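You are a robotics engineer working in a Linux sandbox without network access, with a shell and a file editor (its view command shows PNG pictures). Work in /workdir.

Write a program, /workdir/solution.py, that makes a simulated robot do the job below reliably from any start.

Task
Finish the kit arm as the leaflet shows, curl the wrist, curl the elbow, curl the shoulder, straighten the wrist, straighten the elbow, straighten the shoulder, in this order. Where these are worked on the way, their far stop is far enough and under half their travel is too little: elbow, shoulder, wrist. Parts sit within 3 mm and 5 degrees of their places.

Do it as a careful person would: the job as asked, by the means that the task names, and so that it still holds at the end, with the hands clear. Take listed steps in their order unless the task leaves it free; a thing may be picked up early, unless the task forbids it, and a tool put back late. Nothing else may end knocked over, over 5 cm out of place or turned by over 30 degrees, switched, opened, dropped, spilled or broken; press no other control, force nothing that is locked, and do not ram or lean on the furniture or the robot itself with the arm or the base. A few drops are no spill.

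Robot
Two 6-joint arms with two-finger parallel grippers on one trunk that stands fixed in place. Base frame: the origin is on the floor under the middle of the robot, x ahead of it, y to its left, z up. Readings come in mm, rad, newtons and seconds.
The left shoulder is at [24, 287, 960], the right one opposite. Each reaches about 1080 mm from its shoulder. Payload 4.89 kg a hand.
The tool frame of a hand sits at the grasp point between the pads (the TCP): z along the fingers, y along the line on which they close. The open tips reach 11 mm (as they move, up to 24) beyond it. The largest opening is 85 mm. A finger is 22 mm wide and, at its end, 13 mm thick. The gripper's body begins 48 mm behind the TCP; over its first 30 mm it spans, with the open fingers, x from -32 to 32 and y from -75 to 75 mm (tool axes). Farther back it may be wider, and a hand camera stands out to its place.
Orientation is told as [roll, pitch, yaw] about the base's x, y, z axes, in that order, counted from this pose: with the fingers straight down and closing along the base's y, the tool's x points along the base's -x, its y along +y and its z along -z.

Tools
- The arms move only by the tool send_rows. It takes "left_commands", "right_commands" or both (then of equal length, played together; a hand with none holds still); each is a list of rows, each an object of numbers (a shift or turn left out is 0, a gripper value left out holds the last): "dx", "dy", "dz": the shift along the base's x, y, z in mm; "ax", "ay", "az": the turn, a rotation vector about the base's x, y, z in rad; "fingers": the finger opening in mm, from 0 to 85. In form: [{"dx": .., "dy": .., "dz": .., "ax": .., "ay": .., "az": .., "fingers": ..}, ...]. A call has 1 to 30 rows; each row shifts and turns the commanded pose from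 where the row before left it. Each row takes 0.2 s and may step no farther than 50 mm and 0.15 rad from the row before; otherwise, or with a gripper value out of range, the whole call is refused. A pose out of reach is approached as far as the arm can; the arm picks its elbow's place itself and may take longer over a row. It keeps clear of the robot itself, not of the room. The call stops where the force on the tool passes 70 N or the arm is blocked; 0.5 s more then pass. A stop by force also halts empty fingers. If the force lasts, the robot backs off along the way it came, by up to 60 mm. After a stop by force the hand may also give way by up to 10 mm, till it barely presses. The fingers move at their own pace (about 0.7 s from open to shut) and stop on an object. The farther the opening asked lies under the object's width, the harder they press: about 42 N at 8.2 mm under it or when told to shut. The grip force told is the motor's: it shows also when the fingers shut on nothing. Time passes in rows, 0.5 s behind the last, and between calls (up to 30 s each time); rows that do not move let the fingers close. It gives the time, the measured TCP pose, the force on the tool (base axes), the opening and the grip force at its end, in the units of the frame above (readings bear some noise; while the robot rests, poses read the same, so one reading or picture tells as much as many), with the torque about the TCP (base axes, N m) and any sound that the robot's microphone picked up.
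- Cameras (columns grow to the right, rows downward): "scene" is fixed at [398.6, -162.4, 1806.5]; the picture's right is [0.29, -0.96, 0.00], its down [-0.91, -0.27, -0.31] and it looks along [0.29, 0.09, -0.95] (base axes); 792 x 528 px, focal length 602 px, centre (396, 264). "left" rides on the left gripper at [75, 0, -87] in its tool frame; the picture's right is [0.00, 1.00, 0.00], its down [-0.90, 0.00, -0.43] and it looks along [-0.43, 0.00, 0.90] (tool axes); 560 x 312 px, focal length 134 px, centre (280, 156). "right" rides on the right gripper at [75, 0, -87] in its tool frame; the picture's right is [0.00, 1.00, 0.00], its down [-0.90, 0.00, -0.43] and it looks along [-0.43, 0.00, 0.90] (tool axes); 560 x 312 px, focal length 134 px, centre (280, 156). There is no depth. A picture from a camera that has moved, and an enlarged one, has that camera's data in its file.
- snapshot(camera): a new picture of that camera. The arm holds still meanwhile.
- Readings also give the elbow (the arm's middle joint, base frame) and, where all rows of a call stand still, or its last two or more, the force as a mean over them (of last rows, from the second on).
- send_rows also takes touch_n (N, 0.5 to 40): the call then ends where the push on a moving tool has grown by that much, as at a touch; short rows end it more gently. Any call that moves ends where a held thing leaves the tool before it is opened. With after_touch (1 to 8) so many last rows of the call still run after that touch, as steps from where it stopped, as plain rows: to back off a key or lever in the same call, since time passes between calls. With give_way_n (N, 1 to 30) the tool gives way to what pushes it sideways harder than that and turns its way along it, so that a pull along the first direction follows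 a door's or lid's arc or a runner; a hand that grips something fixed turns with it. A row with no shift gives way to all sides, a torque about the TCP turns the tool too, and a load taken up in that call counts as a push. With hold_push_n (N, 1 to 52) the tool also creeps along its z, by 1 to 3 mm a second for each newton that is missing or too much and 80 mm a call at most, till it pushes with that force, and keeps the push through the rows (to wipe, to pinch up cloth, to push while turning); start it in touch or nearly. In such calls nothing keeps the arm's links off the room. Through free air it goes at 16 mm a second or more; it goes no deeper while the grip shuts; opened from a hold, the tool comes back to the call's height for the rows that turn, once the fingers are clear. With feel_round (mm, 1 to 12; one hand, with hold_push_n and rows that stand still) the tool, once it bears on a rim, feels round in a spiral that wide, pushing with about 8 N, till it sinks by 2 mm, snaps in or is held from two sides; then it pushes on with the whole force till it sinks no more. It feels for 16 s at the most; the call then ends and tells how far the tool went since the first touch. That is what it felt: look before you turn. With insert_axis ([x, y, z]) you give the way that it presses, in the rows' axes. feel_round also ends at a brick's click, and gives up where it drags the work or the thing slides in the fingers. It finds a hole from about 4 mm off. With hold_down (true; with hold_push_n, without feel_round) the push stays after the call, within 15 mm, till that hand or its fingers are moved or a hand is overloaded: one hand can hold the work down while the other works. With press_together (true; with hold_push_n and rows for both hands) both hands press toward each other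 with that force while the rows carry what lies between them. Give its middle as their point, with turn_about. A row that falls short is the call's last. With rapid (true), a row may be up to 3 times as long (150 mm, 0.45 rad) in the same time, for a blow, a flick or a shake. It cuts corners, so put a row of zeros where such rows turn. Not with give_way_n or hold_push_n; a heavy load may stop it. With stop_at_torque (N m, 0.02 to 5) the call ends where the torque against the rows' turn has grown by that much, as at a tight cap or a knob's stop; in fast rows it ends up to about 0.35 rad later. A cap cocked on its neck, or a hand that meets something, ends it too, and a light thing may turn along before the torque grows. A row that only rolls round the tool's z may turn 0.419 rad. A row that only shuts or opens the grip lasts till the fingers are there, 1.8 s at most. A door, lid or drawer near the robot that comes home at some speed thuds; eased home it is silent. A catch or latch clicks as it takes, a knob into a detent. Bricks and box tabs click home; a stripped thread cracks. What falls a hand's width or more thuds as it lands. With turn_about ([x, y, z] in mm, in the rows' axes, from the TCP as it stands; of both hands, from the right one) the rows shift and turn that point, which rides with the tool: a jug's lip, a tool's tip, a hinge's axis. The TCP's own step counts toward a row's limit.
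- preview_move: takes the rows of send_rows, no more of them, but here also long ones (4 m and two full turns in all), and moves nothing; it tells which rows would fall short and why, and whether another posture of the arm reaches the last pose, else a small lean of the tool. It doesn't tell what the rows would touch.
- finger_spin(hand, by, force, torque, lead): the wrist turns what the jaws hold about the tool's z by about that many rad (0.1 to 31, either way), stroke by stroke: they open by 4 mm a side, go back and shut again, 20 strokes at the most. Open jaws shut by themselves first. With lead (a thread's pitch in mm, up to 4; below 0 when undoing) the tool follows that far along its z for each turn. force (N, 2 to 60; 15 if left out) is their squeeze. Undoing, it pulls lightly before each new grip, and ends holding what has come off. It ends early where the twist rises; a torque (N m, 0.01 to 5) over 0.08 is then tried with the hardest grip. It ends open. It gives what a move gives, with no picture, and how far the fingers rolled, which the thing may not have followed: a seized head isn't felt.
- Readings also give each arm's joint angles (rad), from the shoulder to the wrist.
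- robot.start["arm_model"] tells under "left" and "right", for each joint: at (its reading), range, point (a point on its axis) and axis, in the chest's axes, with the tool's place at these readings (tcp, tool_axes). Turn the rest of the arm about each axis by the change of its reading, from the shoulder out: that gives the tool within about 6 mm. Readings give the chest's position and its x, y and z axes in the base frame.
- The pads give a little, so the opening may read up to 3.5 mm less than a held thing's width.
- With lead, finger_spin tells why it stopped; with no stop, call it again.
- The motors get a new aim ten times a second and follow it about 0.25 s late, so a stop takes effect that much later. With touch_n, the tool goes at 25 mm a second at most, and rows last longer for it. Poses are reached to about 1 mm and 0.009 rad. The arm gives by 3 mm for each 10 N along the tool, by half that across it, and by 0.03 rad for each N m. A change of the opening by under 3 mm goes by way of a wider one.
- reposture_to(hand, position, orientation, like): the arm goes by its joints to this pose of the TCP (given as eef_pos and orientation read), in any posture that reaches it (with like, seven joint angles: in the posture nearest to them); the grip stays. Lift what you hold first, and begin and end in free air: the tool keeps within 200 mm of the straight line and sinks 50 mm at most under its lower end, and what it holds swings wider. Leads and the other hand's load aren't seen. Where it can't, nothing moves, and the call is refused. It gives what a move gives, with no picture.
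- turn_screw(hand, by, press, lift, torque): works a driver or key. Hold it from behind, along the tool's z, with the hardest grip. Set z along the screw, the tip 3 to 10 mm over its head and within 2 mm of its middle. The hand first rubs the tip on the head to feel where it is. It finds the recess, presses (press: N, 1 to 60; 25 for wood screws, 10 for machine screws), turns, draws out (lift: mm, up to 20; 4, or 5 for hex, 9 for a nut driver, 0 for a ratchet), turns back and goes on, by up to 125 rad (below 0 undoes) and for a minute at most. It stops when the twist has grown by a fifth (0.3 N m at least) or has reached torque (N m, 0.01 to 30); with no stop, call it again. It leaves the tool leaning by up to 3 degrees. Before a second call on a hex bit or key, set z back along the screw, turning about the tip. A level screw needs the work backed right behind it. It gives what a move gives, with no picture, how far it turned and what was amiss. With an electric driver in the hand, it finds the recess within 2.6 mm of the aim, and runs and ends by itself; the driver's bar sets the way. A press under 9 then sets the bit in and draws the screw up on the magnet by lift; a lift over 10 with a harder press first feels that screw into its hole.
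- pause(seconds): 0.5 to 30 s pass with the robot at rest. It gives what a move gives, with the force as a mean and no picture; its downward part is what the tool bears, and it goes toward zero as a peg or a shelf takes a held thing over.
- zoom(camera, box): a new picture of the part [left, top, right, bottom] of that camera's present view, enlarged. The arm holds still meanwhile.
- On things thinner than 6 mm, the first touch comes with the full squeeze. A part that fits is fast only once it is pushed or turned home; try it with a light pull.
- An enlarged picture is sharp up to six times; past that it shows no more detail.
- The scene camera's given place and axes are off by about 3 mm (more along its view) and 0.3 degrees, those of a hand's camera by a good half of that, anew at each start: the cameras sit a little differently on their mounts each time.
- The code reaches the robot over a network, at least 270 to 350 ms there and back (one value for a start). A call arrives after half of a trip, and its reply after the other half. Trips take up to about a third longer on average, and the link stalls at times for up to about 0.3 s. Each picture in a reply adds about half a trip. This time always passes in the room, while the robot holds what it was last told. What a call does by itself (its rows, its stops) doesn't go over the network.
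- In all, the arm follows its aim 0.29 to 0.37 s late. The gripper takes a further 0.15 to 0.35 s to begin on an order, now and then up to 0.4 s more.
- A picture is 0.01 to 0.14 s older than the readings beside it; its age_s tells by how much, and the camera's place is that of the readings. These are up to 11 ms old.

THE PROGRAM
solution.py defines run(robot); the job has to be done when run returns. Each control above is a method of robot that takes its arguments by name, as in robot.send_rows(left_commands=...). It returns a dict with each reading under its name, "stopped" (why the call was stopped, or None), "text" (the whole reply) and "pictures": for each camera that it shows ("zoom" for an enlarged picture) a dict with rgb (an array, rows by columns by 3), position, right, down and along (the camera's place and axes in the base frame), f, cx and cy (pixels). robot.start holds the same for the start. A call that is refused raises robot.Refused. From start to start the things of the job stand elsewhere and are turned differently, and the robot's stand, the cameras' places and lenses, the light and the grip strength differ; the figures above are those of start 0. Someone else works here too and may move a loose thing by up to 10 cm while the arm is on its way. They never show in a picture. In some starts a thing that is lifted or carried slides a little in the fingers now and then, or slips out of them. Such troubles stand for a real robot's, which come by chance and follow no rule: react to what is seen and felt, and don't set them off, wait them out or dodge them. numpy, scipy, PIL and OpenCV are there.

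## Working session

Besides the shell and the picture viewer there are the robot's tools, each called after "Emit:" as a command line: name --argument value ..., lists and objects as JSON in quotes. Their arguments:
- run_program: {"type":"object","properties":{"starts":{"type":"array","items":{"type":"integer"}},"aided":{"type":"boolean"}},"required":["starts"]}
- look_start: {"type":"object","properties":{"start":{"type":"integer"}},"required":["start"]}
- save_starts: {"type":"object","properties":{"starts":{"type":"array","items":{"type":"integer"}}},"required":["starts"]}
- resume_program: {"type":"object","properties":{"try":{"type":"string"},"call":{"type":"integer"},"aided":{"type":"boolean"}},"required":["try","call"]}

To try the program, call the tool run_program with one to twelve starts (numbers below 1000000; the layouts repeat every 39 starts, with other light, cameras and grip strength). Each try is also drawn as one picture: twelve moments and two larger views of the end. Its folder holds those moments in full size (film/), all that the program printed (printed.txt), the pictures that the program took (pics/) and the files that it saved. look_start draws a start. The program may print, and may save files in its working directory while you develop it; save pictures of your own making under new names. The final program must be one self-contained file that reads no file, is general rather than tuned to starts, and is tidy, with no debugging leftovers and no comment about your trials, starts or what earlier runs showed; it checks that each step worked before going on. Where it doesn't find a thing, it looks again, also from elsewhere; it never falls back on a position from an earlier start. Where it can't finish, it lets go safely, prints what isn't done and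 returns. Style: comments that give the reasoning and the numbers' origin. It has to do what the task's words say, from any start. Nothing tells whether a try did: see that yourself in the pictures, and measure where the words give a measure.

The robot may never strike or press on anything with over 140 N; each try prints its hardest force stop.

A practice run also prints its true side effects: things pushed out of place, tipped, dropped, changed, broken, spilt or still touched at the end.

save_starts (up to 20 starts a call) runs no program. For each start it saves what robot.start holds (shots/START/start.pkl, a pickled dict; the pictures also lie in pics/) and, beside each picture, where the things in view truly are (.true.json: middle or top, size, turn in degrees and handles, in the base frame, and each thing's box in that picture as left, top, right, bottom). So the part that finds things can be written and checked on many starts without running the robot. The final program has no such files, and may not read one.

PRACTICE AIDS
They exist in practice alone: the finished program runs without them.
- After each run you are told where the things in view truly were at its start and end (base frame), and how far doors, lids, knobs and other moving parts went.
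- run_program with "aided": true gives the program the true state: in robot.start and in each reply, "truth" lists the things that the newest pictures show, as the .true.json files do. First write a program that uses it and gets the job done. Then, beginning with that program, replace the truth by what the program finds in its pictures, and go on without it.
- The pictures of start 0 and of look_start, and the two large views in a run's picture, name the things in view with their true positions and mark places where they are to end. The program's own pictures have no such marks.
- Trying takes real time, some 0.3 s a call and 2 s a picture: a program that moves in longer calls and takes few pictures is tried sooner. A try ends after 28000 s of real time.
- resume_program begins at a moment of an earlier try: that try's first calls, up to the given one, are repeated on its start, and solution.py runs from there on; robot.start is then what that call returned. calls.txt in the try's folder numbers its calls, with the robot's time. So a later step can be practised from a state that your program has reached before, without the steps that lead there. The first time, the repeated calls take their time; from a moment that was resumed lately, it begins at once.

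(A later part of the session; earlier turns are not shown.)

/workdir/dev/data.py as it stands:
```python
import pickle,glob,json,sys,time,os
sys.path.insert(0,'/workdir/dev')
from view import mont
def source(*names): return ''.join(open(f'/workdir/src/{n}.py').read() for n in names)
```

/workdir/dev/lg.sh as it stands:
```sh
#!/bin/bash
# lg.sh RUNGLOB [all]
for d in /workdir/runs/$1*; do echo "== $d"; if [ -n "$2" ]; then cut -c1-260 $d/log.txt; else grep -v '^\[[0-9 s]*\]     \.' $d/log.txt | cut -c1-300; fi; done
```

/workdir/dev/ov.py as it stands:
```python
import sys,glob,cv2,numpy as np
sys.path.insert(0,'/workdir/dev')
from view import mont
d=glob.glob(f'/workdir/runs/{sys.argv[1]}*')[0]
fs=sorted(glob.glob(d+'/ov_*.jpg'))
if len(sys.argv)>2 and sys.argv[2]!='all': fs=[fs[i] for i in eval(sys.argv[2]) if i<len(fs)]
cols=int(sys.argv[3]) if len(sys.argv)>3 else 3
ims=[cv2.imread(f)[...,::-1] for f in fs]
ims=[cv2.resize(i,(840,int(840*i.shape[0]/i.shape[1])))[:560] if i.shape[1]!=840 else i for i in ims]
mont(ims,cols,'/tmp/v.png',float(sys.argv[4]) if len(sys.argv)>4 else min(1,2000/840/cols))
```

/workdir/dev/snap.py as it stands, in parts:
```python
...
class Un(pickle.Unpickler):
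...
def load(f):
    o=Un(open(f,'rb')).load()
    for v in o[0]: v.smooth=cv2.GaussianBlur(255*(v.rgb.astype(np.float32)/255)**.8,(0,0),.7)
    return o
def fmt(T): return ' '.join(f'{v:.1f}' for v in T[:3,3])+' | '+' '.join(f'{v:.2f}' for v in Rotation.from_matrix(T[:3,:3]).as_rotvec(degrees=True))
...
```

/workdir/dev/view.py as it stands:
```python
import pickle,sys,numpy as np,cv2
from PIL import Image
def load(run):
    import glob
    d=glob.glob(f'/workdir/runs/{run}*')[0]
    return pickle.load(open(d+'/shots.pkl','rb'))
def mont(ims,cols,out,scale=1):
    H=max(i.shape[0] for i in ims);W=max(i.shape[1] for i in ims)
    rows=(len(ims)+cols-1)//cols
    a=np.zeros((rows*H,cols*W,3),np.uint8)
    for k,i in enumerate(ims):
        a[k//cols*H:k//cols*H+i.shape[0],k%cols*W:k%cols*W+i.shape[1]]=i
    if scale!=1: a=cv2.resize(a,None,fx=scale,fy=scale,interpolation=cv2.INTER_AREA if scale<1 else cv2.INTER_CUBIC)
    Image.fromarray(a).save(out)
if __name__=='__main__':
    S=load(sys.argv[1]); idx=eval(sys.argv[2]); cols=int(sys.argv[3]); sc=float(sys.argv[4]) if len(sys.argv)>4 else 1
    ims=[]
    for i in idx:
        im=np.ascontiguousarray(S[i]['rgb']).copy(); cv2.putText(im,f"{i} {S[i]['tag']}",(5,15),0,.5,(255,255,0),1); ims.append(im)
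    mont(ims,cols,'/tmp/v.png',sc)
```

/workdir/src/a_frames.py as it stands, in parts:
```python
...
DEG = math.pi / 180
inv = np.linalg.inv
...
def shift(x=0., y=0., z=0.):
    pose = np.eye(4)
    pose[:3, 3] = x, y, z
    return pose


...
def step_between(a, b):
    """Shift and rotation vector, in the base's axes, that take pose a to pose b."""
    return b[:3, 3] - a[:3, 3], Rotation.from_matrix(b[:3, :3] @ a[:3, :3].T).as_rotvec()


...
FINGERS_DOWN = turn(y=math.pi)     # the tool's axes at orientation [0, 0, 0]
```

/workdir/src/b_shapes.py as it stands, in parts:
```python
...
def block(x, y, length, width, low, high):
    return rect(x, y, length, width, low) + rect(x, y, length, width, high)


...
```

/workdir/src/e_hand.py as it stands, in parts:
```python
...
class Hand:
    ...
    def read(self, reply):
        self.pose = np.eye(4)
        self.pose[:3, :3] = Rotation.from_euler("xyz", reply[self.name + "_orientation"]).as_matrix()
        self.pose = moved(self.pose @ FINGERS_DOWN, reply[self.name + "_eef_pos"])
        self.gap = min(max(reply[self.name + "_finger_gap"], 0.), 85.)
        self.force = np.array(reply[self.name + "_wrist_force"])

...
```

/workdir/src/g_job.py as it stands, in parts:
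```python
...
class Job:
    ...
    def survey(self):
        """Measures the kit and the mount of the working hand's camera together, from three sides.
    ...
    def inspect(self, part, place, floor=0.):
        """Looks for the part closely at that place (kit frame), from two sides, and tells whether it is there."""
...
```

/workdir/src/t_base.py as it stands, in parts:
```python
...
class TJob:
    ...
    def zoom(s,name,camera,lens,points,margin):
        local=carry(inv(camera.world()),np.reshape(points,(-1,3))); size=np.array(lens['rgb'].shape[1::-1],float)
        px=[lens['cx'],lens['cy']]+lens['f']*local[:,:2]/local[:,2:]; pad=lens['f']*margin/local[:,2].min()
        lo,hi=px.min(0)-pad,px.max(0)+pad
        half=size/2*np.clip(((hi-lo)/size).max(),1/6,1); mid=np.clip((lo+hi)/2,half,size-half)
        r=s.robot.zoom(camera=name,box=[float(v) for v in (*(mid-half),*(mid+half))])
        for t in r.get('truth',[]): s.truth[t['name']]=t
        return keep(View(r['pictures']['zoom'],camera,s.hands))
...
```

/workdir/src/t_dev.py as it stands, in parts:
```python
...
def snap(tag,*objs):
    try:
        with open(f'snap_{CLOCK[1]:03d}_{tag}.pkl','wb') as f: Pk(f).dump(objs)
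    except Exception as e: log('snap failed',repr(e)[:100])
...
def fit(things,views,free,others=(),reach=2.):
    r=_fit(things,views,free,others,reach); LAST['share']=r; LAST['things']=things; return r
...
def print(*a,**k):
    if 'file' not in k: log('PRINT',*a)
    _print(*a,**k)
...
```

Emit:
run_program --starts '[40,41,44,45,47,48,50,52,53,55]' --aided true

```text
start 40: the program ran to its end; ended at 864 s after 344 calls; force stops 0; side effects: none; picture: runs/019_start40/film.png
truly, at the start (base frame, mm): green battery pack middle [636.0, 168.0, 751.0], turned -90.0 degrees; black servo board middle [479.0, 3.0, 751.0], turned -140.0 degrees; red receiver stick middle [474.0, -205.0, 751.0], turned -14.0 degrees; purple claw servo middle [378.0, -66.0, 758.0], turned 139.0 degrees; white claw middle [441.0, -61.0, 768.0], turned -153.0 degrees; wrist middle [571.0, -76.0, 997.0], turned to 0.0 degrees (shut 0.0, open 50.0); elbow middle [571.0, -76.0, 948.0], turned to 0.0 degrees (shut 0.0, open 80.0); shoulder middle [571.0, -76.0, 872.0], turned to 0.0 degrees (shut 0.0, open 30.0); flanged rod bearing middle [710.0, 197.0, 760.0], turned -135.0 degrees
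truly, at the end (base frame, mm): green battery pack middle [675.0, -30.0, 757.0], turned 45.0 degrees; black servo board middle [621.0, 23.0, 763.0], turned -135.0 degrees; red receiver stick middle [611.0, 20.0, 774.0], turned -134.0 degrees; purple claw servo middle [378.0, -66.0, 758.0], turned 139.0 degrees; white claw middle [441.0, -61.0, 768.0], turned -153.0 degrees; wrist middle [571.0, -76.0, 997.0], turned to 0.0 degrees (shut 0.0, open 50.0); elbow middle [571.0, -76.0, 948.0], turned to 0.0 degrees (shut 0.0, open 80.0); shoulder middle [571.0, -76.0, 872.0], turned to 0.0 degrees (shut 0.0, open 30.0)
truly, parts that move: wrist turns from 0 (shut) to 50 (open) degrees: 0 at the start, 0 to 0 on the way, 0 at the end; elbow turns from 0 (shut) to 80 (open) degrees: 0 at the start, 0 to 0 on the way, 0 at the end; shoulder turns from 0 (shut) to 30 (open) degrees: 0 at the start, 0 to 0 on the way, 0 at the end
the left hand was stopped: test drop
the left hand was stopped: test drop
the receiver does not sit in its place
the receiver is no longer where it was
there is no way to grip the receiver
there is no way to grip the receiver
the receiver is no longer where it was
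the left hand fell short of its aim
the left hand fell short of its aim
the left hand fell short of its aim
the left hand fell short of its aim
the left hand fell short of its aim
stopped: the kit could not be finished
stopped: the left hand fell short of its aim
not done: fit the receiver, fit the claw servo, fit the claw, curl the wrist, curl the elbow, curl the shoulder, straighten the wrist, straighten the elbow, straighten the shoulder

start 41: the program ran to its end; ended at 1311 s after 494 calls; force stops 0; side effects: none; picture: runs/019_start41/film.png
truly, at the start (base frame, mm): green battery pack middle [531.0, 77.0, 751.0], turned -118.0 degrees; black servo board middle [684.0, 242.0, 751.0], turned 161.0 degrees; red receiver stick middle [454.0, 49.0, 750.0], turned -106.0 degrees; purple claw servo middle [598.0, 110.0, 758.0], turned 117.0 degrees; white claw middle [457.0, -20.0, 768.0], turned 111.0 degrees; wrist middle [642.0, -6.0, 997.0], turned to 0.0 degrees (shut 0.0, open 50.0); elbow middle [642.0, -6.0, 948.0], turned to 0.0 degrees (shut 0.0, open 80.0); shoulder middle [642.0, -6.0, 872.0], turned to 0.0 degrees (shut 0.0, open 30.0); kit arm leaflet middle [810.0, -140.0, 875.0], turned -139.0 degrees
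truly, at the end (base frame, mm): green battery pack middle [745.0, 40.0, 757.0], turned -135.0 degrees; black servo board middle [692.0, 93.0, 763.0], turned -134.0 degrees; red receiver stick middle [687.0, 89.0, 774.0], turned -135.0 degrees; purple claw servo middle [642.0, -6.0, 1015.0], turned 46.0 degrees; white claw middle [642.0, -6.0, 1043.0], turned -135.0 degrees; wrist middle [642.0, -6.0, 997.0], turned to 0.0 degrees (shut 0.0, open 50.0); elbow middle [642.0, -6.0, 948.0], turned to 0.0 degrees (shut 0.0, open 80.0); shoulder middle [642.0, -6.0, 872.0], turned to 0.0 degrees (shut 0.0, open 30.0)
truly, parts that move: wrist turns from 0 (shut) to 50 (open) degrees: 0 at the start, 0 to 50 on the way, 0 at the end; elbow turns from 0 (shut) to 80 (open) degrees: 0 at the start, 0 to 80 on the way, 0 at the end; shoulder turns from 0 (shut) to 30 (open) degrees: 0 at the start, 0 to 30 on the way, 0 at the end
the servo board did not come up
the left hand was stopped: stopped in row 19 (left hand): the held thing left the tool; the commanded pose is now the measured one
the receiver is no longer where it was
the left hand was stopped: test drop
the claw is not to be seen
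the left hand was stopped: stopped in row 10 (left hand): the force on the tool changed by as much as was asked; the commanded pose now lies on the row's line, as far along as the tool got
done

start 44: the program ran to its end; ended at 1298 s after 436 calls; force stops 0; side effects: none; picture: runs/019_start44/film.png
truly, at the start (base frame, mm): green battery pack middle [453.0, -109.0, 752.0], turned 97.0 degrees; black servo board middle [717.0, 220.0, 751.0], turned 25.0 degrees; red receiver stick middle [640.0, 157.0, 750.0], turned 53.0 degrees; purple claw servo middle [390.0, -13.0, 758.0], turned -5.0 degrees; white claw middle [532.0, 75.0, 768.0], turned -84.0 degrees; wrist middle [642.0, -6.0, 997.0], turned to 0.0 degrees (shut 0.0, open 50.0); elbow middle [642.0, -6.0, 948.0], turned to 0.0 degrees (shut 0.0, open 80.0); shoulder middle [642.0, -6.0, 872.0], turned to 0.0 degrees (shut 0.0, open 30.0); black bump stop middle [738.0, 310.0, 750.0], turned -135.0 degrees; flanged rod bearing middle [781.0, 267.0, 760.0], turned -135.0 degrees; black bump stop middle [782.0, 353.0, 750.0], turned -135.0 degrees
truly, at the end (base frame, mm): green battery pack middle [745.0, 40.0, 757.0], turned -135.0 degrees; black servo board middle [765.0, 196.0, 751.0], turned 11.0 degrees; red receiver stick middle [640.0, 157.0, 750.0], turned 53.0 degrees; purple claw servo middle [390.0, -13.0, 758.0], turned -5.0 degrees; white claw middle [532.0, 75.0, 768.0], turned -84.0 degrees; wrist middle [642.0, -6.0, 997.0], turned to 0.0 degrees (shut 0.0, open 50.0); elbow middle [642.0, -6.0, 948.0], turned to 0.0 degrees (shut 0.0, open 80.0); shoulder middle [642.0, -6.0, 872.0], turned to 0.0 degrees (shut 0.0, open 30.0)
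truly, parts that move: wrist turns from 0 (shut) to 50 (open) degrees: 0 at the start, 0 to 0 on the way, 0 at the end; elbow turns from 0 (shut) to 80 (open) degrees: 0 at the start, 0 to 0 on the way, 0 at the end; shoulder turns from 0 (shut) to 30 (open) degrees: 0 at the start, 0 to 0 on the way, 0 at the end
the servo board is no longer where it was
the servo board is not to be seen
the servo board is not to be seen
the servo board is not to be seen
the left hand fell short of its aim
the left hand fell short of its aim
the left hand fell short of its aim
the left hand fell short of its aim
the left hand fell short of its aim
stopped: the kit could not be finished
stopped: the left hand fell short of its aim
not done: fit the servo board, fit the receiver, fit the claw servo, fit the claw, curl the wrist, curl the elbow, curl the shoulder, straighten the wrist, straighten the elbow, straighten the shoulder

start 45: the program ran to its end; ended at 1517 s after 623 calls; force stops 0; side effects: none; picture: runs/019_start45/film.png
truly, at the start (base frame, mm): green battery pack middle [657.0, 48.0, 751.0], turned -145.0 degrees; black servo board middle [833.0, 87.0, 751.0], turned 30.0 degrees; red receiver stick middle [562.0, -133.0, 750.0], turned 12.0 degrees; purple claw servo middle [506.0, -127.0, 758.0], turned -127.0 degrees; white claw middle [599.0, -218.0, 769.0], turned 36.0 degrees; wrist middle [748.0, -112.0, 997.0], turned to 0.0 degrees (shut 0.0, open 50.0); elbow middle [748.0, -112.0, 948.0], turned to 0.0 degrees (shut 0.0, open 80.0); shoulder middle [748.0, -112.0, 872.0], turned to 0.0 degrees (shut 0.0, open 30.0)
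truly, at the end (base frame, mm): green battery pack middle [851.0, -66.0, 757.0], turned 45.0 degrees; black servo board middle [798.0, -13.0, 763.0], turned -135.0 degrees; red receiver stick middle [794.0, -17.0, 774.0], turned -135.0 degrees; purple claw servo middle [748.0, -112.0, 1015.0], turned -135.0 degrees; white claw middle [747.0, -113.0, 1043.0], turned 45.0 degrees; wrist middle [748.0, -112.0, 997.0], turned to 1.1 degrees (shut 0.0, open 50.0); elbow middle [748.0, -112.0, 948.0], turned to 0.1 degrees (shut 0.0, open 80.0); shoulder middle [748.0, -112.0, 872.0], turned to 0.0 degrees (shut 0.0, open 30.0)
truly, parts that move: wrist turns from 0 (shut) to 50 (open) degrees: 0 at the start, 0 to 50 on the way, 1.1 at the end; elbow turns from 0 (shut) to 80 (open) degrees: 0 at the start, 0 to 80 on the way, 0.1 at the end; shoulder turns from 0 (shut) to 30 (open) degrees: 0 at the start, 0 to 30 on the way, 0 at the end
the left hand was stopped: test drop
the left hand was stopped: test drop
the left hand was stopped: test drop
there is no way to grip the receiver
the left hand was stopped: stopped in row 8 (left hand): the held thing left the tool; the commanded pose is now the measured one
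the receiver did not come up
the right hand was stopped: test drop
done

start 47: the program ran to its end; ended at 851 s after 342 calls; force stops 0; side effects: none; picture: runs/019_start47/film.png
truly, at the start (base frame, mm): green battery pack middle [540.0, 181.0, 751.0], turned -46.0 degrees; black servo board middle [663.0, 255.0, 751.0], turned 110.0 degrees; red receiver stick middle [517.0, -84.0, 751.0], turned 170.0 degrees; purple claw servo middle [474.0, 118.0, 758.0], turned -166.0 degrees; white claw middle [419.0, 45.0, 768.0], turned -177.0 degrees; wrist middle [607.0, 30.0, 997.0], turned to 0.0 degrees (shut 0.0, open 50.0); elbow middle [607.0, 30.0, 948.0], turned to 0.0 degrees (shut 0.0, open 80.0); shoulder middle [607.0, 30.0, 872.0], turned to 0.0 degrees (shut 0.0, open 30.0); black bump stop middle [703.0, 345.0, 750.0], turned -135.0 degrees; flanged rod bearing middle [745.0, 302.0, 760.0], turned -135.0 degrees; black bump stop middle [747.0, 389.0, 750.0], turned -135.0 degrees; flanged rod bearing middle [789.0, 346.0, 760.0], turned -135.0 degrees; black bump stop middle [791.0, 433.0, 750.0], turned -135.0 degrees; flanged rod bearing middle [833.0, 390.0, 760.0], turned -135.0 degrees
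truly, at the end (base frame, mm): green battery pack middle [710.0, 75.0, 757.0], turned 45.0 degrees; black servo board middle [656.0, 128.0, 763.0], turned -135.0 degrees; red receiver stick middle [652.0, 124.0, 775.0], turned -135.0 degrees; purple claw servo middle [606.0, 29.0, 1015.0], turned -135.0 degrees; white claw middle [606.0, 29.0, 1043.0], turned 45.0 degrees; wrist middle [606.0, 29.0, 997.0], turned to 1.0 degrees (shut 0.0, open 50.0); elbow middle [607.0, 30.0, 948.0], turned to 0.1 degrees (shut 0.0, open 80.0); shoulder middle [607.0, 30.0, 872.0], turned to 0.0 degrees (shut 0.0, open 30.0)
truly, parts that move: wrist turns from 0 (shut) to 50 (open) degrees: 0 at the start, 0 to 50 on the way, 1 at the end; elbow turns from 0 (shut) to 80 (open) degrees: 0 at the start, 0 to 80 on the way, 0.1 at the end; shoulder turns from 0 (shut) to 30 (open) degrees: 0 at the start, 0 to 30 on the way, 0 at the end
the left hand was stopped: test drop
the left hand was stopped: test drop
done

start 48: the program ran to its end; ended at 2163 s after 864 calls; force stops 0; side effects: none; picture: runs/019_start48/film.png
truly, at the start (base frame, mm): green battery pack middle [404.0, -58.0, 751.0], turned -58.0 degrees; black servo board middle [442.0, 219.0, 751.0], turned 65.0 degrees; red receiver stick middle [411.0, -184.0, 750.0], turned 122.0 degrees; purple claw servo middle [390.0, -248.0, 758.0], turned 101.0 degrees; white claw middle [478.0, -112.0, 768.0], turned -89.0 degrees; wrist middle [558.0, 0.0, 997.0], turned to 0.0 degrees (shut 0.0, open 50.0); elbow middle [558.0, 0.0, 948.0], turned to 0.0 degrees (shut 0.0, open 80.0); shoulder middle [558.0, 0.0, 872.0], turned to 0.0 degrees (shut 0.0, open 30.0)
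truly, at the end (base frame, mm): green battery pack middle [599.0, 105.0, 757.0], turned -90.0 degrees; black servo board middle [523.0, 105.0, 763.0], turned -90.0 degrees; red receiver stick middle [523.0, 99.0, 775.0], turned 90.0 degrees; purple claw servo middle [558.0, -1.0, 1015.0], turned -89.0 degrees; white claw middle [558.0, -1.0, 1043.0], turned 90.0 degrees; wrist middle [558.0, 0.0, 997.0], turned to 1.1 degrees (shut 0.0, open 50.0); elbow middle [558.0, 0.0, 948.0], turned to 0.1 degrees (shut 0.0, open 80.0); shoulder middle [558.0, 0.0, 872.0], turned to 0.0 degrees (shut 0.0, open 30.0)
truly, parts that move: wrist turns from 0 (shut) to 50 (open) degrees: 0 at the start, 0 to 50 on the way, 1.1 at the end; elbow turns from 0 (shut) to 80 (open) degrees: 0 at the start, 0 to 80 on the way, 0.1 at the end; shoulder turns from 0 (shut) to 30 (open) degrees: 0 at the start, 0 to 30 on the way, 0 at the end
the left hand was stopped: test drop
the left hand was stopped: stopped in row 15 (left hand): the held thing left the tool; the commanded pose is now the measured one
the servo board does not hang in the fingers as it should
the left hand was stopped: stopped in row 5 (left hand): the held thing left the tool; the commanded pose is now the measured one
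the left hand was stopped: test drop
the servo board is not to be seen
the servo board did not come up
the servo board is not to be seen
the servo board is not to be seen
the servo board is not to be seen
done

start 50: the program ran to its end; ended at 1111 s after 480 calls; force stops 0; side effects: none; picture: runs/019_start50/film.png
truly, at the start (base frame, mm): green battery pack middle [720.0, 67.0, 751.0], turned -67.0 degrees; black servo board middle [975.0, 105.0, 751.0], turned -5.0 degrees; red receiver stick middle [668.0, -184.0, 751.0], turned 12.0 degrees; purple claw servo middle [616.0, -51.0, 758.0], turned 151.0 degrees; white claw middle [669.0, -18.0, 768.0], turned 176.0 degrees; wrist middle [819.0, -41.0, 997.0], turned to 0.0 degrees (shut 0.0, open 50.0); elbow middle [819.0, -41.0, 948.0], turned to 0.0 degrees (shut 0.0, open 80.0); shoulder middle [819.0, -41.0, 872.0], turned to 0.0 degrees (shut 0.0, open 30.0)
truly, at the end (base frame, mm): green battery pack middle [921.0, 4.0, 757.0], turned 45.0 degrees; black servo board middle [869.0, 58.0, 763.0], turned -135.0 degrees; red receiver stick middle [865.0, 54.0, 774.0], turned 45.0 degrees; purple claw servo middle [818.0, -42.0, 1015.0], turned -135.0 degrees; white claw middle [818.0, -42.0, 1043.0], turned 45.0 degrees; wrist middle [819.0, -41.0, 997.0], turned to 1.1 degrees (shut 0.0, open 50.0); elbow middle [819.0, -41.0, 948.0], turned to 0.1 degrees (shut 0.0, open 80.0); shoulder middle [819.0, -41.0, 872.0], turned to 0.0 degrees (shut 0.0, open 30.0)
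truly, parts that move: wrist turns from 0 (shut) to 50 (open) degrees: 0 at the start, 0 to 50 on the way, 1.1 at the end; elbow turns from 0 (shut) to 80 (open) degrees: 0 at the start, 0 to 80 on the way, 0.1 at the end; shoulder turns from 0 (shut) to 30 (open) degrees: 0 at the start, 0 to 30 on the way, 0 at the end
the battery is no longer where it was
the left hand was stopped: test drop
the left hand was stopped: test drop
the right hand was stopped: test drop
the claw is no longer where it was
done

start 52: the program ran to its end; ended at 394 s after 148 calls; force stops 0; side effects: none; picture: runs/019_start52/film.png
truly, at the start (base frame, mm): green battery pack middle [676.0, 93.0, 751.0], turned 112.0 degrees; black servo board middle [895.0, 129.0, 751.0], turned 141.0 degrees; red receiver stick middle [622.0, -205.0, 751.0], turned -17.0 degrees; purple claw servo middle [637.0, 27.0, 758.0], turned -73.0 degrees; white claw middle [537.0, -13.0, 768.0], turned 48.0 degrees; wrist middle [748.0, -41.0, 997.0], turned to 0.0 degrees (shut 0.0, open 50.0); elbow middle [748.0, -41.0, 948.0], turned to 0.0 degrees (shut 0.0, open 80.0); shoulder middle [748.0, -41.0, 872.0], turned to 0.0 degrees (shut 0.0, open 30.0); kit arm leaflet middle [873.0, -209.0, 875.0], turned -137.0 degrees
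truly, at the end (base frame, mm): green battery pack middle [715.0, 112.0, 751.0], turned 62.0 degrees; black servo board middle [895.0, 129.0, 751.0], turned 141.0 degrees; red receiver stick middle [622.0, -205.0, 751.0], turned -17.0 degrees; purple claw servo middle [637.0, 27.0, 758.0], turned -73.0 degrees; white claw middle [537.0, -13.0, 768.0], turned 48.0 degrees; wrist middle [748.0, -41.0, 997.0], turned to 0.0 degrees (shut 0.0, open 50.0); elbow middle [748.0, -41.0, 948.0], turned to 0.0 degrees (shut 0.0, open 80.0); shoulder middle [748.0, -41.0, 872.0], turned to 0.0 degrees (shut 0.0, open 30.0)
truly, parts that move: wrist turns from 0 (shut) to 50 (open) degrees: 0 at the start, 0 to 0 on the way, 0 at the end; elbow turns from 0 (shut) to 80 (open) degrees: 0 at the start, 0 to 0 on the way, 0 at the end; shoulder turns from 0 (shut) to 30 (open) degrees: 0 at the start, 0 to 0 on the way, 0 at the end
the left hand was stopped: test drop
there is no way to grip the battery
the battery is no longer where it was
there is no way to grip the battery
there is no way to grip the battery
there is no way to grip the battery
there is no way to grip the battery
stopped: the kit could not be finished
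not done: fit the battery, fit the servo board, fit the receiver, fit the claw servo, fit the claw, curl the wrist, curl the elbow, curl the shoulder, straighten the wrist, straighten the elbow, straighten the shoulder

start 53: the program ran to its end; ended at 607 s after 272 calls; force stops 0; side effects: none; picture: runs/019_start53/film.png
truly, at the start (base frame, mm): green battery pack middle [488.0, 137.0, 751.0], turned 109.0 degrees; black servo board middle [584.0, 246.0, 751.0], turned -93.0 degrees; red receiver stick middle [737.0, 258.0, 750.0], turned -121.0 degrees; purple claw servo middle [390.0, 10.0, 758.0], turned -19.0 degrees; white claw middle [431.0, 60.0, 768.0], turned 30.0 degrees; wrist middle [642.0, 65.0, 997.0], turned to 0.0 degrees (shut 0.0, open 50.0); elbow middle [642.0, 65.0, 948.0], turned to 0.0 degrees (shut 0.0, open 80.0); shoulder middle [642.0, 65.0, 872.0], turned to 0.0 degrees (shut 0.0, open 30.0)
truly, at the end (base frame, mm): green battery pack middle [745.0, 111.0, 757.0], turned -135.0 degrees; black servo board middle [692.0, 164.0, 763.0], turned -135.0 degrees; red receiver stick middle [687.0, 160.0, 774.0], turned -135.0 degrees; purple claw servo middle [404.0, 33.0, 748.0], turned 99.0 degrees; white claw middle [430.0, 62.0, 768.0], turned 25.0 degrees; wrist middle [642.0, 65.0, 997.0], turned to 0.0 degrees (shut 0.0, open 50.0); elbow middle [642.0, 65.0, 948.0], turned to 0.0 degrees (shut 0.0, open 80.0); shoulder middle [642.0, 65.0, 872.0], turned to 0.0 degrees (shut 0.0, open 30.0)
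truly, parts that move: wrist turns from 0 (shut) to 50 (open) degrees: 0 at the start, 0 to 0 on the way, 0 at the end; elbow turns from 0 (shut) to 80 (open) degrees: 0 at the start, 0 to 0 on the way, 0 at the end; shoulder turns from 0 (shut) to 30 (open) degrees: 0 at the start, 0 to 0 on the way, 0 at the end
the left hand was stopped: test drop
the left hand was stopped: test drop
there is no way to grip the claw servo
there is no way to grip the claw servo
there is no way to grip the claw servo
there is no way to grip the claw servo
there is no way to grip the claw servo
stopped: the kit could not be finished
not done: fit the claw servo, fit the claw, curl the wrist, curl the elbow, curl the shoulder, straighten the wrist, straighten the elbow, straighten the shoulder

start 55: the program ran to its end; ended at 1053 s after 481 calls; force stops 0; side effects: none; picture: runs/019_start55/film.png
truly, at the start (base frame, mm): green battery pack middle [610.0, -59.0, 751.0], turned 16.0 degrees; black servo board middle [866.0, 200.0, 751.0], turned -95.0 degrees; red receiver stick middle [692.0, 7.0, 750.0], turned 99.0 degrees; purple claw servo middle [753.0, 18.0, 758.0], turned 36.0 degrees; white claw middle [782.0, 141.0, 768.0], turned 58.0 degrees; wrist middle [819.0, -41.0, 997.0], turned to 0.0 degrees (shut 0.0, open 50.0); elbow middle [819.0, -41.0, 948.0], turned to 0.0 degrees (shut 0.0, open 80.0); shoulder middle [819.0, -41.0, 872.0], turned to 0.0 degrees (shut 0.0, open 30.0)
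truly, at the end (base frame, mm): green battery pack middle [921.0, 5.0, 757.0], turned 45.0 degrees; black servo board middle [869.0, 58.0, 763.0], turned -135.0 degrees; red receiver stick middle [864.0, 54.0, 775.0], turned -135.0 degrees; purple claw servo middle [818.0, -42.0, 1015.0], turned 45.0 degrees; white claw middle [818.0, -42.0, 1043.0], turned 45.0 degrees; wrist middle [819.0, -41.0, 997.0], turned to 1.0 degrees (shut 0.0, open 50.0); elbow middle [819.0, -41.0, 948.0], turned to 0.1 degrees (shut 0.0, open 80.0); shoulder middle [819.0, -41.0, 872.0], turned to -0.0 degrees (shut 0.0, open 30.0)
truly, parts that move: wrist turns from 0 (shut) to 50 (open) degrees: 0 at the start, 0 to 50 on the way, 1 at the end; elbow turns from 0 (shut) to 80 (open) degrees: 0 at the start, 0 to 80 on the way, 0.1 at the end; shoulder turns from 0 (shut) to 30 (open) degrees: 0 at the start, 0 to 30 on the way, -0 at the end
the left hand was stopped: test drop
the left hand was stopped: test drop
the receiver is no longer where it was
not done: fit the receiver
```

```bash
cd /workdir; dev/lg.sh 019_start44 | grep -v 'free_hand' | cut -c1-250 | sed -n '12,62p'
```

```text
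[24 68s]   search battery 0.6s [(1.68, 452, -108, 751, 1.0), (1.67, 452, -108, 751, 1.0), (0.54, 452, -97, 751, 1.0), (0.52, 457, -103, 751, 1.0)] true [453.0, -109.0, 752.0]
[24 68s] confirm battery ->  True err [-0.6  1.  -0.9] yaw 0.6 tilt 0/0 share 0.17 ov15-15 cpu 1
[24 68s] plan battery ->  left w37/49 t[10, 10] h7.0/0  cpu 2
[26 73s]   search battery 1.0s [(1.79, 453, -108, 752, 1.0), (1.77, 453, -108, 752, 1.0), (0.54, 452, -100, 751, 1.0), (0.53, 461, -113, 751, 1.0)] true [453.0, -109.0, 752.0]
[26 73s] confirm battery ->  True err [-0.4  0.8 -0.3] yaw 0.7 tilt 0/0 share 0.20 ov16-16 cpu 1
[31 85s] pick_up battery ->  gap 37.2  cpu 0
[35 101s] measure_load battery ->  moved 0.4 0.0 0.0 | -0.2 -0.4 -0.6 err [-1.2 -0.4 -1.4] yaw -0.2 tilt 0/0 angles 0.0/0.0 0.0/0.0 0.0/0.0 kit 642.3 -6.4 741.3 | -0.0 0.0 -44.8 share 0.78 ov17-17 cpu 0
[43 121s] lower_in battery ->  False at -0.1 -0.5 8.2 | 0.7 0.1 0.0 catches 0  cpu 0
[45 122s] measure_load battery ->  moved 1.1 -0.2 -7.7 | -0.5 -0.6 -1.0 err [ 0.1 -0.4  0.8] yaw -0.2 tilt 0/0 angles 0.0/0.0 0.0/0.0 0.0/0.0 kit 642.2 -6.4 741.3 | -0.0 0.0 -44.8 share 0.73 ov18-18 cpu 0
[50 130s] lower_in battery ->  True at 0.5 -0.2 3.5 | -0.1 -0.1 0.1 catches 0  cpu 0
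[53 134s] check_seat battery left ->  True at 0.3 0.5 -1.0 | 0.6 -0.5 0.1 err [-0.1 -0.5 -0.6] yaw 0.3 tilt 1/0 ev 0.77 share 0.78 ov19-19 cpu 0
[53 134s] plan servo board ->  left w46/58 t[0, 0] h7.0/0  cpu 0
[55 141s]   search servo board 2.0s [(0.4, 710, 218, 751, 1.0), (0.36, 713, 206, 751, 1.0), (0.36, 703, 221, 751, 1.0), (0.32, 712, 227, 751, 1.0)] true [766.0, 198.0, 751.0]
[55 141s] confirm servo board ->  False err [-49.7  22.2  -0.3] yaw 12.2 tilt 0/0 share 0.03 ov20-20 cpu 1
[55 141s] PRINT the servo board is no longer where it was
[71 146s] changed_areas ->  [[528.0, -114.0], [756.0, 198.0], [730.0, 65.0], [780.0, 262.0], [530.0, 71.0], [824.0, 307.0], [779.0, 349.0], [735.0, 305.0], [950.0, 179.0], [864.0, 264.0], [391.0, -13.0], [865.0, 178.0], [906.0, 137.0], [639.0, 154.0]
[71 146s]   search servo board 1.6s [(0.6, 557, -107, 751, -1.0), (0.58, 504, -125, 772, -0.0), (0.53, 501, -106, 764, 0.0), (0.51, 547, -107, 751, 1.0)] true [766.0, 198.0, 751.0]
[71 146s]   search servo board 1.8s [(1.62, 763, 194, 751, 1.0), (1.23, 763, 194, 752, -1.0), (1.2, 763, 194, 752, -1.0), (1.14, 763, 194, 752, 1.0)] true [766.0, 198.0, 751.0]
[71 146s]   search servo board 1.7s [(0.68, 732, 35, 753, -1.0), (0.64, 730, 37, 753, -1.0), (0.64, 729, 34, 751, 1.0), (0.45, 724, 37, 749, 1.0)] true [766.0, 198.0, 751.0]
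[71 146s]   search servo board 2.3s [(0.56, 775, 255, 771, 0.0), (0.55, 782, 259, 771, 0.0), (0.45, 778, 252, 750, -1.0), (0.41, 785, 270, 752, -1.0)] true [766.0, 198.0, 751.0]
[71 146s]   search servo board 2.4s [(0.69, 518, 79, 764, 0.1), (0.55, 514, 78, 771, -0.0), (0.5, 538, 64, 771, 0.0), (0.49, 516, 63, 765, -0.0)] true [766.0, 198.0, 751.0]
[71 146s]   search servo board 3.0s [(0.58, 818, 298, 772, 0.0), (0.52, 837, 326, 772, 0.0), (0.44, 814, 317, 750, -1.0), (0.44, 834, 299, 752, -1.0)] true [766.0, 198.0, 751.0]
[71 146s]   search servo board 3.4s [(0.54, 780, 352, 771, -0.0), (0.52, 774, 344, 772, -0.0), (0.46, 781, 356, 751, -1.0), (0.46, 792, 346, 750, -1.0)] true [766.0, 198.0, 751.0]
[71 146s]   search servo board 3.8s [(0.48, 735, 309, 773, -0.0), (0.45, 738, 313, 751, -1.0), (0.45, 747, 294, 751, -1.0), (0.44, 739, 316, 752, 1.0)] true [766.0, 198.0, 751.0]
[71 146s]   search servo board 3.7s [(0.45, 958, 156, 771, -0.0), (0.44, 938, 177, 771, 0.0), (0.39, 935, 168, 764, 0.0), (0.39, 960, 178, 754, -1.0)] true [766.0, 198.0, 751.0]
[71 146s]   search servo board 3.8s [(0.43, 853, 270, 773, 0.0), (0.4, 877, 287, 773, -0.0), (0.4, 858, 268, 772, 0.0), (0.38, 853, 254, 772, 0.0)] true [766.0, 198.0, 751.0]
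[71 146s]   search servo board 3.5s [(0.41, 391, -21, 771, 0.0), (0.39, 400, -12, 764, -0.1), (0.39, 383, -11, 751, -1.0), (0.38, 393, 2, 765, 0.0)] true [766.0, 198.0, 751.0]
[71 146s]   search servo board 2.8s [(0.4, 851, 174, 770, 0.0), (0.38, 868, 180, 764, -0.0), (0.37, 866, 158, 770, 0.0), (0.33, 835, 181, 772, -0.0)] true [766.0, 198.0, 751.0]
[71 146s]   search servo board 3.2s [(0.48, 914, 157, 772, 0.0), (0.43, 914, 154, 766, -0.1), (0.43, 894, 143, 772, 0.1), (0.41, 896, 140, 773, 0.0)] true [766.0, 198.0, 751.0]
[71 146s]   search servo board 2.8s [(0.43, 621, 153, 765, 0.0), (0.41, 646, 140, 764, 0.0), (0.41, 642, 132, 771, 0.0), (0.4, 652, 153, 753, -1.0)] true [766.0, 198.0, 751.0]
[75 176s] inspect servo board ->  False err [-49.7  22.2  -0.3] yaw 12.2 tilt 0/0 col 0.00 share 0.15 ov27-28 cpu 14
[79 198s] inspect servo board ->  False err [-49.7  22.2  -0.3] yaw 12.2 tilt 0/0 col 0.00 share 0.18 ov29-30 cpu 15
[83 221s] inspect servo board ->  False err [-49.7  22.2  -0.3] yaw 12.2 tilt 0/0 col 0.00 share 0.04 ov31-32 cpu 15
[88 240s]   search servo board 16.0s [(1.35, 768, 198, 750, 1.0), (1.27, 768, 198, 750, -1.0), (1.26, 768, 198, 750, -1.0), (1.01, 768, 198, 751, 1.0)] true [766.0, 198.0, 751.0]
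[101 249s]   search servo board 29.7s [(1.29, 768, 197, 752, 1.0), (1.29, 768, 200, 752, -1.0), (1.28, 768, 200, 752, -1.0), (1.06, 769, 198, 752, 1.0)] true [766.0, 198.0, 751.0]
[114 272s]   search servo board 15.5s [(1.48, 768, 198, 750, 1.0), (1.09, 767, 198, 752, -1.0), (1.04, 767, 198, 752, -1.0), (0.94, 770, 187, 751, -1.0)] true [766.0, 198.0, 751.0]
[118 296s] inspect servo board ->  False err [-49.7  22.2  -0.3] yaw 12.2 tilt 0/0 col 0.00 share 0.11 ov33-34 cpu 16
[131 317s]   search servo board 23.3s [(1.04, 479, -245, 763, 0.1), (0.87, 485, -252, 763, 0.1), (0.85, 323, -96, 764, 0.1), (0.8, 531, -268, 749, -1.0)] true [766.0, 198.0, 751.0]
[135 344s] inspect servo board ->  False err [-49.7  22.2  -0.3] yaw 12.2 tilt 0/0 col 0.00 share 0.14 ov35-36 cpu 16
[139 368s] inspect servo board ->  False err [-49.7  22.2  -0.3] yaw 12.2 tilt 0/0 col 0.00 share 0.12 ov37-38 cpu 15
[143 391s] inspect servo board ->  False err [-49.7  22.2  -0.3] yaw 12.2 tilt 0/0 col 0.00 share 0.14 ov39-40 cpu 15
[143 391s] locate servo board -> FAIL Trouble('the servo board is not to be seen') err [-49.7  22.2  -0.3] yaw 12.2 tilt 0/0 share 0.14 ov21-40 cpu 163
[143 391s] PRINT the servo board is not to be seen
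[159 411s] changed_areas ->  [[528.0, -114.0], [756.0, 198.0], [730.0, 66.0], [779.0, 262.0], [824.0, 307.0], [530.0, 71.0], [779.0, 349.0], [735.0, 305.0], [950.0, 179.0], [864.0, 264.0], [391.0, -13.0], [865.0, 178.0], [906.0, 137.0], [639.0, 154.0
[159 411s]   search servo board 3.7s [(0.62, 557, -107, 750, -1.0), (0.55, 519, -140, 771, 0.0), (0.54, 501, -107, 763, 0.0), (0.51, 503, -121, 764, 0.0)] true [766.0, 198.0, 751.0]
[159 411s]   search servo board 4.6s [(1.63, 763, 194, 751, 1.0), (1.24, 763, 194, 752, -1.0), (1.21, 763, 194, 752, -1.0), (0.93, 764, 192, 752, 1.0)] true [766.0, 198.0, 751.0]
[159 411s]   search servo board 4.0s [(0.64, 730, 37, 752, -1.0), (0.63, 730, 37, 752, -1.0), (0.62, 729, 34, 750, 1.0), (0.55, 723, 43, 764, 0.0)] true [766.0, 198.0, 751.0]
[159 411s]   search servo board 4.0s [(0.58, 775, 255, 771, 0.0), (0.52, 780, 266, 770, -0.0), (0.46, 778, 252, 750, -1.0), (0.4, 778, 251, 749, -1.0)] true [766.0, 198.0, 751.0]
[159 411s]   search servo board 3.3s [(0.58, 818, 298, 772, 0.0), (0.52, 837, 326, 772, 0.0), (0.44, 812, 298, 749, -1.0), (0.44, 814, 317, 750, -1.0)] true [766.0, 198.0, 751.0]
[159 411s]   search servo board 3.1s [(0.68, 518, 79, 765, 0.0), (0.57, 514, 74, 772, 0.0), (0.55, 517, 64, 765, -0.0), (0.51, 537, 63, 771, 0.0)] true [766.0, 198.0, 751.0]
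[159 411s]   search servo board 3.3s [(0.53, 780, 352, 772, -0.0), (0.51, 775, 344, 771, -0.0), (0.47, 781, 356, 751, -1.0), (0.45, 792, 348, 752, -1.0)] true [766.0, 198.0, 751.0]
```

```bash
cd /workdir; python dev/ov.py 019_start44 "[27,28,33,34]" 2; dev/lg.sh 019_start44 all | grep -B6 -A2 -m2 'fell short' | cut -c1-330; grep -c . /tmp/mc1.txt
```

```text
[389 1183s]     . l 7  85.0 [844.4, 75.1, 884.0] F [0.1, 0.5, 0.7] T [-0.03, 0.0, 0.01] gap 85.3 0.1  
[390 1183s] inspect servo board ->  False err [-49.7  22.2  -0.3] yaw 12.2 tilt 0/0 col 0.00 share 0.11 ov97-98 cpu 15
[391 1202s]     . l 14  85.0 [464.3, -55.6, 1114.7] F [-0.6, 0.0, -0.8] T [-0.03, 0.0, -0.03] gap 85.3 0.0  
[403 1202s]   search servo board 14.2s [(1.1, 481, -249, 765, 0.0), (0.9, 325, -97, 764, 0.2), (0.81, 530, -267, 750, -1.0), (0.8, 531, -268, 748, -1.0)] true [766.0, 198.0, 751.0]
[404 1225s]     . l 13  85.0 [489.3, -247.2, 899.0] F [-0.6, 0.5, -0.1] T [0.01, 0.02, -0.02] gap 85.3 0.0  
[406 1229s]     . l 12  85.0 [495.8, -239.9, 899.0] F [0.5, 1.2, 0.1] T [-0.01, 0.01, 0.0] gap 85.3 0.0  
[406 1229s] inspect servo board -> FAIL Trouble('the left hand fell short of its aim') None err [-49.7  22.2  -0.3] yaw 12.2 tilt 0/0 col 0.00 share 0.24 ov99-99 cpu 0
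[406 1229s] locate servo board -> FAIL Trouble('the left hand fell short of its aim') err [-49.7  22.2  -0.3] yaw 12.2 tilt 0/0 share 0.24 ov83-99 cpu 149
[406 1229s] PRINT the left hand fell short of its aim
[406 1229s] free_hand ->    cpu 0
402
```

View /tmp/v.png

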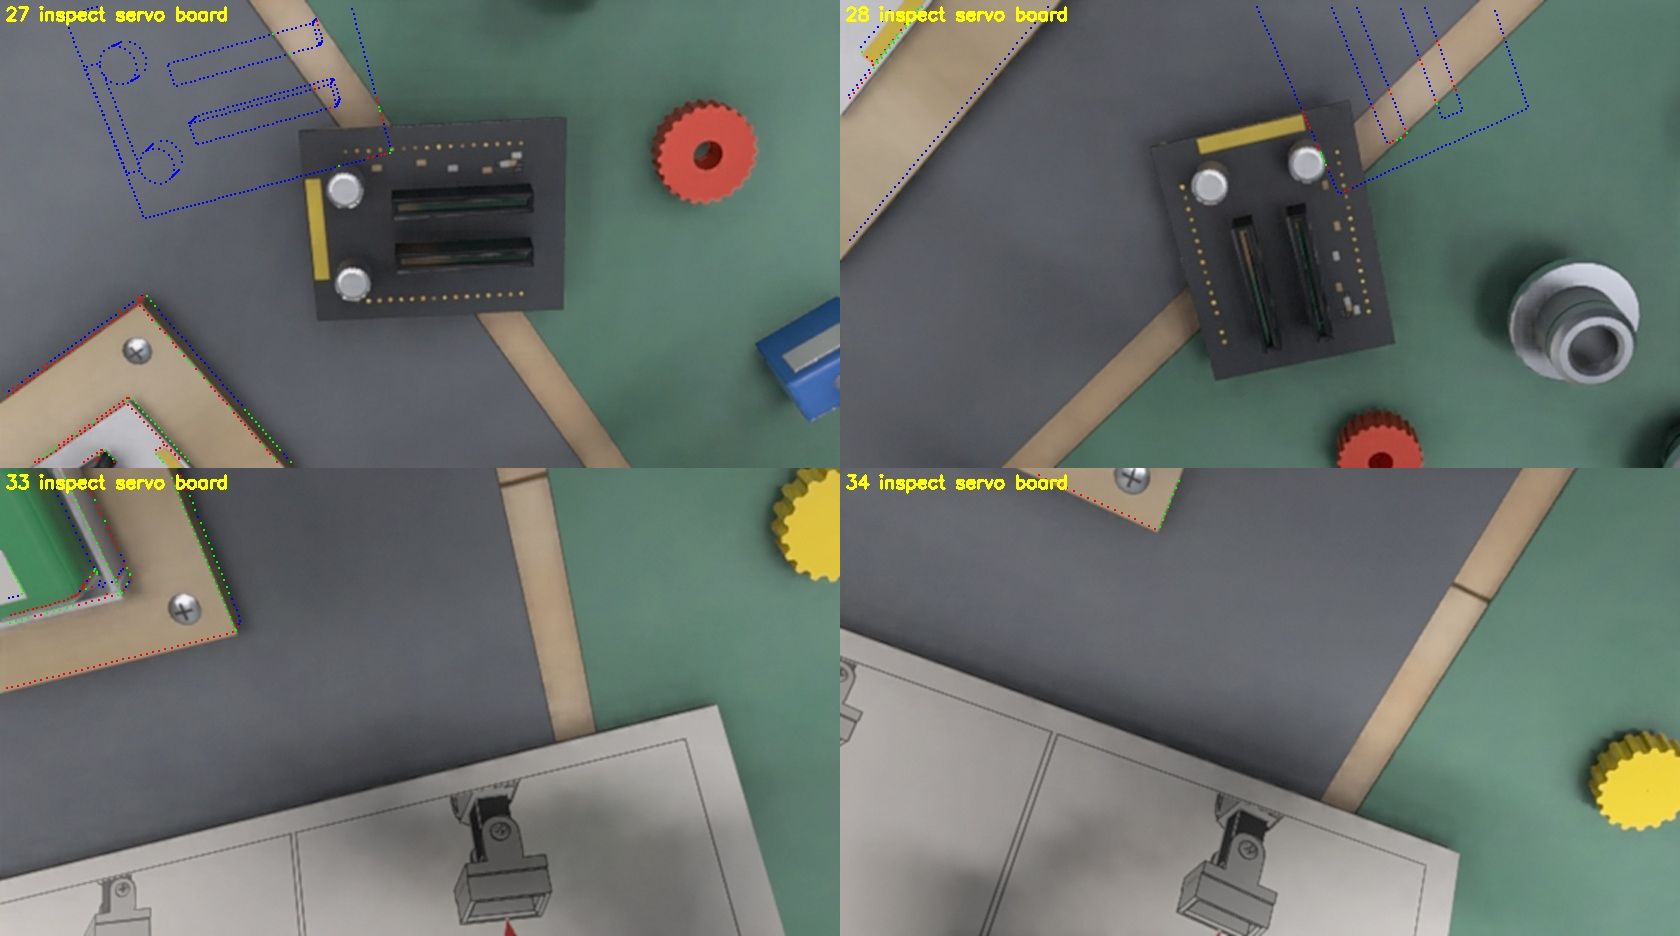

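```bash
cd /workdir; d=runs/019_start44; sed -n '70,76p' $d/calls.txt | cut -c1-200; ls $d/pics | sed -n '1,8p'; cat $d/pics/$(ls $d/pics | grep json | sed -n 10p) | tr -d ' \n' | cut -c1-500; echo; dev/lg.sh 019_start44 all | awk '/^\[7[1-9] /' | grep -v search | cut -c1-200
```

```text
70 154.2 s zoom
71 154.7 s zoom
72 171.7 s send_rows
73 172.2 s zoom
74 175.8 s send_rows
75 176.2 s zoom
76 194.1 s send_rows
000_left.json
000_left.png
000_right.json
000_right.png
000_scene.json
000_scene.png
001_zoom.json
001_zoom.png
{"position":[402.9,179.0,1839.7],"right":[-0.6299,-0.7767,0.0],"down":[-0.7673,0.6223,-0.1549],"along":[0.1203,-0.0976,-0.9879],"f":2717.4,"cx":897.3,"cy":272.9,"age_s":0.087}

[71 146s] changed_areas ->  [[528.0, -114.0], [756.0, 198.0], [730.0, 65.0], [780.0, 262.0], [530.0, 71.0], [824.0, 307.0], [779.0, 349.0], [735.0, 305.0], [950.0, 179.0], [864.0, 264.0], [391.0, -13.
[72 172s]     . l 16  85.0 [762.1, 189.4, 886.9] F [-0.7, -0.5, 1.1] T [-0.03, 0.0, -0.02] gap 85.3 0.0  
[74 176s]     . l 12  85.0 [769.0, 195.6, 884.8] F [-0.7, 0.0, 0.6] T [0.0, -0.01, 0.01] gap 85.3 0.1  
[75 176s] inspect servo board ->  False err [-49.7  22.2  -0.3] yaw 12.2 tilt 0/0 col 0.00 share 0.15 ov27-28 cpu 14
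[76 194s]     . l 12  85.0 [775.0, 195.0, 904.7] F [0.2, -0.2, 0.6] T [-0.04, -0.02, -0.01] gap 85.3 0.1  
[78 198s]     . l 12  85.0 [781.2, 202.4, 905.7] F [-0.1, 0.7, -0.4] T [-0.01, -0.01, -0.02] gap 85.3 0.0  
[79 198s] inspect servo board ->  False err [-49.7  22.2  -0.3] yaw 12.2 tilt 0/0 col 0.00 share 0.18 ov29-30 cpu 15
```

```bash
cd /workdir; cat > dev/z5.py <<'EOF'
exec(open('/workdir/dev/snap.py').read())
import re
d=glob.glob('/workdir/runs/'+sys.argv[1])[0]
zs=[int(l.split()[0]) for l in open(d+'/calls.txt') if 'zoom' in l]; fs=sorted(glob.glob(d+'/pics/*zoom.json'),key=lambda f:int(os.path.basename(f).split('_')[0]))
told=dict(zip(zs,fs)); st=json.load(open(d+'/pics/000_left.json'))
def place(j):
    T=shift(*j['position']); T[:3,:3]=Rotation.from_matrix(np.array([j[a] for a in('right','down','along')]).T).as_matrix(); return T
M={}
for f in sorted(glob.glob(d+'/snap_*.pkl'))[:int(sys.argv[2])]:
    o=Un(open(f,'rb')).load(); n=int(os.path.basename(f).split('_')[1]); views=o[0]
    for v,z in zip(views,[z for z in zs if z<=n][-len(views):]):
        if v.tool is None: continue
        j=json.load(open(told[z])); P=place(j); m=M.setdefault(v.camera.name,shift(75,0,-87)@np.block([[(inv(v.tool)@P)[:3,:3],np.zeros((3,1))],[np.zeros((1,3)),1]]))
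        w,s=step_between(v.tool@m,P); print(z,os.path.basename(f)[9:-4],v.camera.name,w.round(1),(s/DEG).round(2),j['age_s'])
EOF
python dev/z5.py 019_start44 14
```

```text
1 find_kit left [0.  0.7 0.9] [0. 0. 0.] 0.015
2 find_kit right [-1.1  1.   0.4] [0. 0. 0.] 0.024
14 survey left [0.4 0.7 0.4] [-0.   -0.13  0.02] 0.033
15 survey left [0.4 0.7 0.4] [ 0.01 -0.12  0.02] 0.033
17 survey left [0.7 0.4 0.8] [ 0.01 -0.07  0.04] 0.026
18 survey left [0.7 0.4 0.9] [ 0.01 -0.08  0.03] 0.023
20 survey left [0.8 0.1 0.6] [ 0.07  0.06 -0.02] 0.022
21 survey left [0.8 0.1 0.5] [ 0.07  0.07 -0.01] 0.032
24 confirm left [0.4 0.5 1. ] [-0.07 -0.03 -0.04] 0.031
26 confirm left [0.6 0.1 0.9] [-0.05 -0.05  0.07] 0.031
35 measure_load left [0.8 0.7 0.7] [-0.01 -0.06  0.02] 0.04
45 measure_load left [0.5 0.6 0.4] [ 0.05 -0.06 -0.01] 0.032
53 check_seat left [0.5 0.5 0.6] [ 0.04 -0.07 -0.05] 0.028
55 confirm left [0.5 0.1 0.8] [-0.05 -0.01 -0.03] 0.021
73 inspect left [0.8 1.  0.6] [-0.03 -0.05  0.01] 0.046
75 inspect left [0.6 0.6 0.8] [-0.04  0.05 -0.09] 0.026
77 inspect left [0.4 0.5 0.5] [ 0.03 -0.06  0.1 ] 0.041
79 inspect left [0.4 0.5 0.4] [-0.   -0.02 -0.11] 0.044
81 inspect left [0.6 0.4 0.6] [0.02 0.07 0.02] 0.023
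83 inspect left [0.4 0.5 0.5] [ 0.07 -0.03 -0.05] 0.026
116 inspect left [0.7 0.8 0.6] [ 0.04  0.01 -0.05] 0.043
118 inspect left [0.5 0.4 0.9] [0.08 0.02 0.01] 0.019
```

```bash
cd /workdir; dev/lg.sh 019_start44 | grep -E 'survey|find_kit' | cut -c1-200; cat > dev/z6.py <<'EOF'
exec(open('/workdir/dev/snap.py').read())
d=glob.glob('/workdir/runs/'+sys.argv[1])[0]
views,things,kit,hand,before,parts,links,args,truth,_=load(glob.glob(d+'/snap_*survey.pkl')[0])
k0=kit.pose; print('kit',fmt(k0),'cam',fmt(inv(shift(75,0,-87))@hand.camera.pose))
for v in views[::2]:
    kit.pose=k0; s=fit([kit],[v],{kit:(3,3,0,0,0,.3)},things,3); print('survey view',fmt(inv(k0)@kit.pose),round(s,2))
for f in sorted(glob.glob(d+'/snap_*inspect.pkl'))[:3]:
    views,things,kit,hand,before,parts,links,args,truth,_=load(f)
    for v in views:
        kit.pose=k0; s=fit([kit],[v],{kit:(3,3,0,0,0,.01)},[t for t in things if t is not args[0]],4); print(f[-20:],fmt(inv(k0)@kit.pose),round(s,2),'tool in kit',fmt(inv(k0)@v.tool@FINGERS_DOWN))
EOF
python dev/z6.py 019_start44; python dev/ov.py 019_start44 "[9,10,11,13]" 2
```

```text
[5 6s] find_kit ->  kit 639.2 -9.6 739.0 | -0.0 0.0 -45.0 true [642.0, -6.0, 827.0] cam [ 74.9   0.6 -87.9] share 0.38 ov0-2 cpu 4
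[21 52s] survey ->  kit 642.1 -6.0 741.3 | -0.0 0.0 -44.8 true [642.0, -6.0, 827.0] cam [ 73.5  -0.  -87.4] share 0.75 ov9-14 cpu 7
kit 642.1 -6.0 741.3 | -0.00 0.00 -44.81 cam -1.5 -0.0 -0.4 | -20.29 -19.78 88.22
survey view -0.0 0.2 0.0 | 0.00 -0.00 -0.01 0.76
survey view -0.5 0.2 0.0 | 0.00 0.00 -0.08 0.74
survey view 0.5 0.3 0.0 | 0.00 -0.00 0.09 0.78
snap_075_inspect.pkl 0.7 0.4 -0.0 | -0.00 -0.00 -0.00 0.55 tool in kit -52.5 223.2 145.6 | 0.00 0.00 -35.06
snap_075_inspect.pkl 0.5 1.2 0.0 | 0.00 0.00 0.00 0.72 tool in kit -52.0 232.5 143.5 | 0.15 -0.06 45.04
snap_079_inspect.pkl 0.8 0.7 -0.0 | -0.00 -0.00 -0.00 0.67 tool in kit -47.3 236.3 163.4 | -0.03 -0.11 -34.89
snap_079_inspect.pkl -0.0 0.3 0.0 | -0.00 0.00 0.00 0.46 tool in kit -48.1 245.9 164.4 | 0.18 -0.12 45.04
snap_083_inspect.pkl 0.2 0.3 -0.0 | 0.00 -0.00 -0.00 0.56 tool in kit -145.5 -29.6 156.4 | 0.08 -0.15 -34.89
snap_083_inspect.pkl -0.6 1.0 -0.0 | -0.00 -0.00 0.00 0.57 tool in kit -145.1 -19.7 156.5 | 0.05 -0.11 45.09
```

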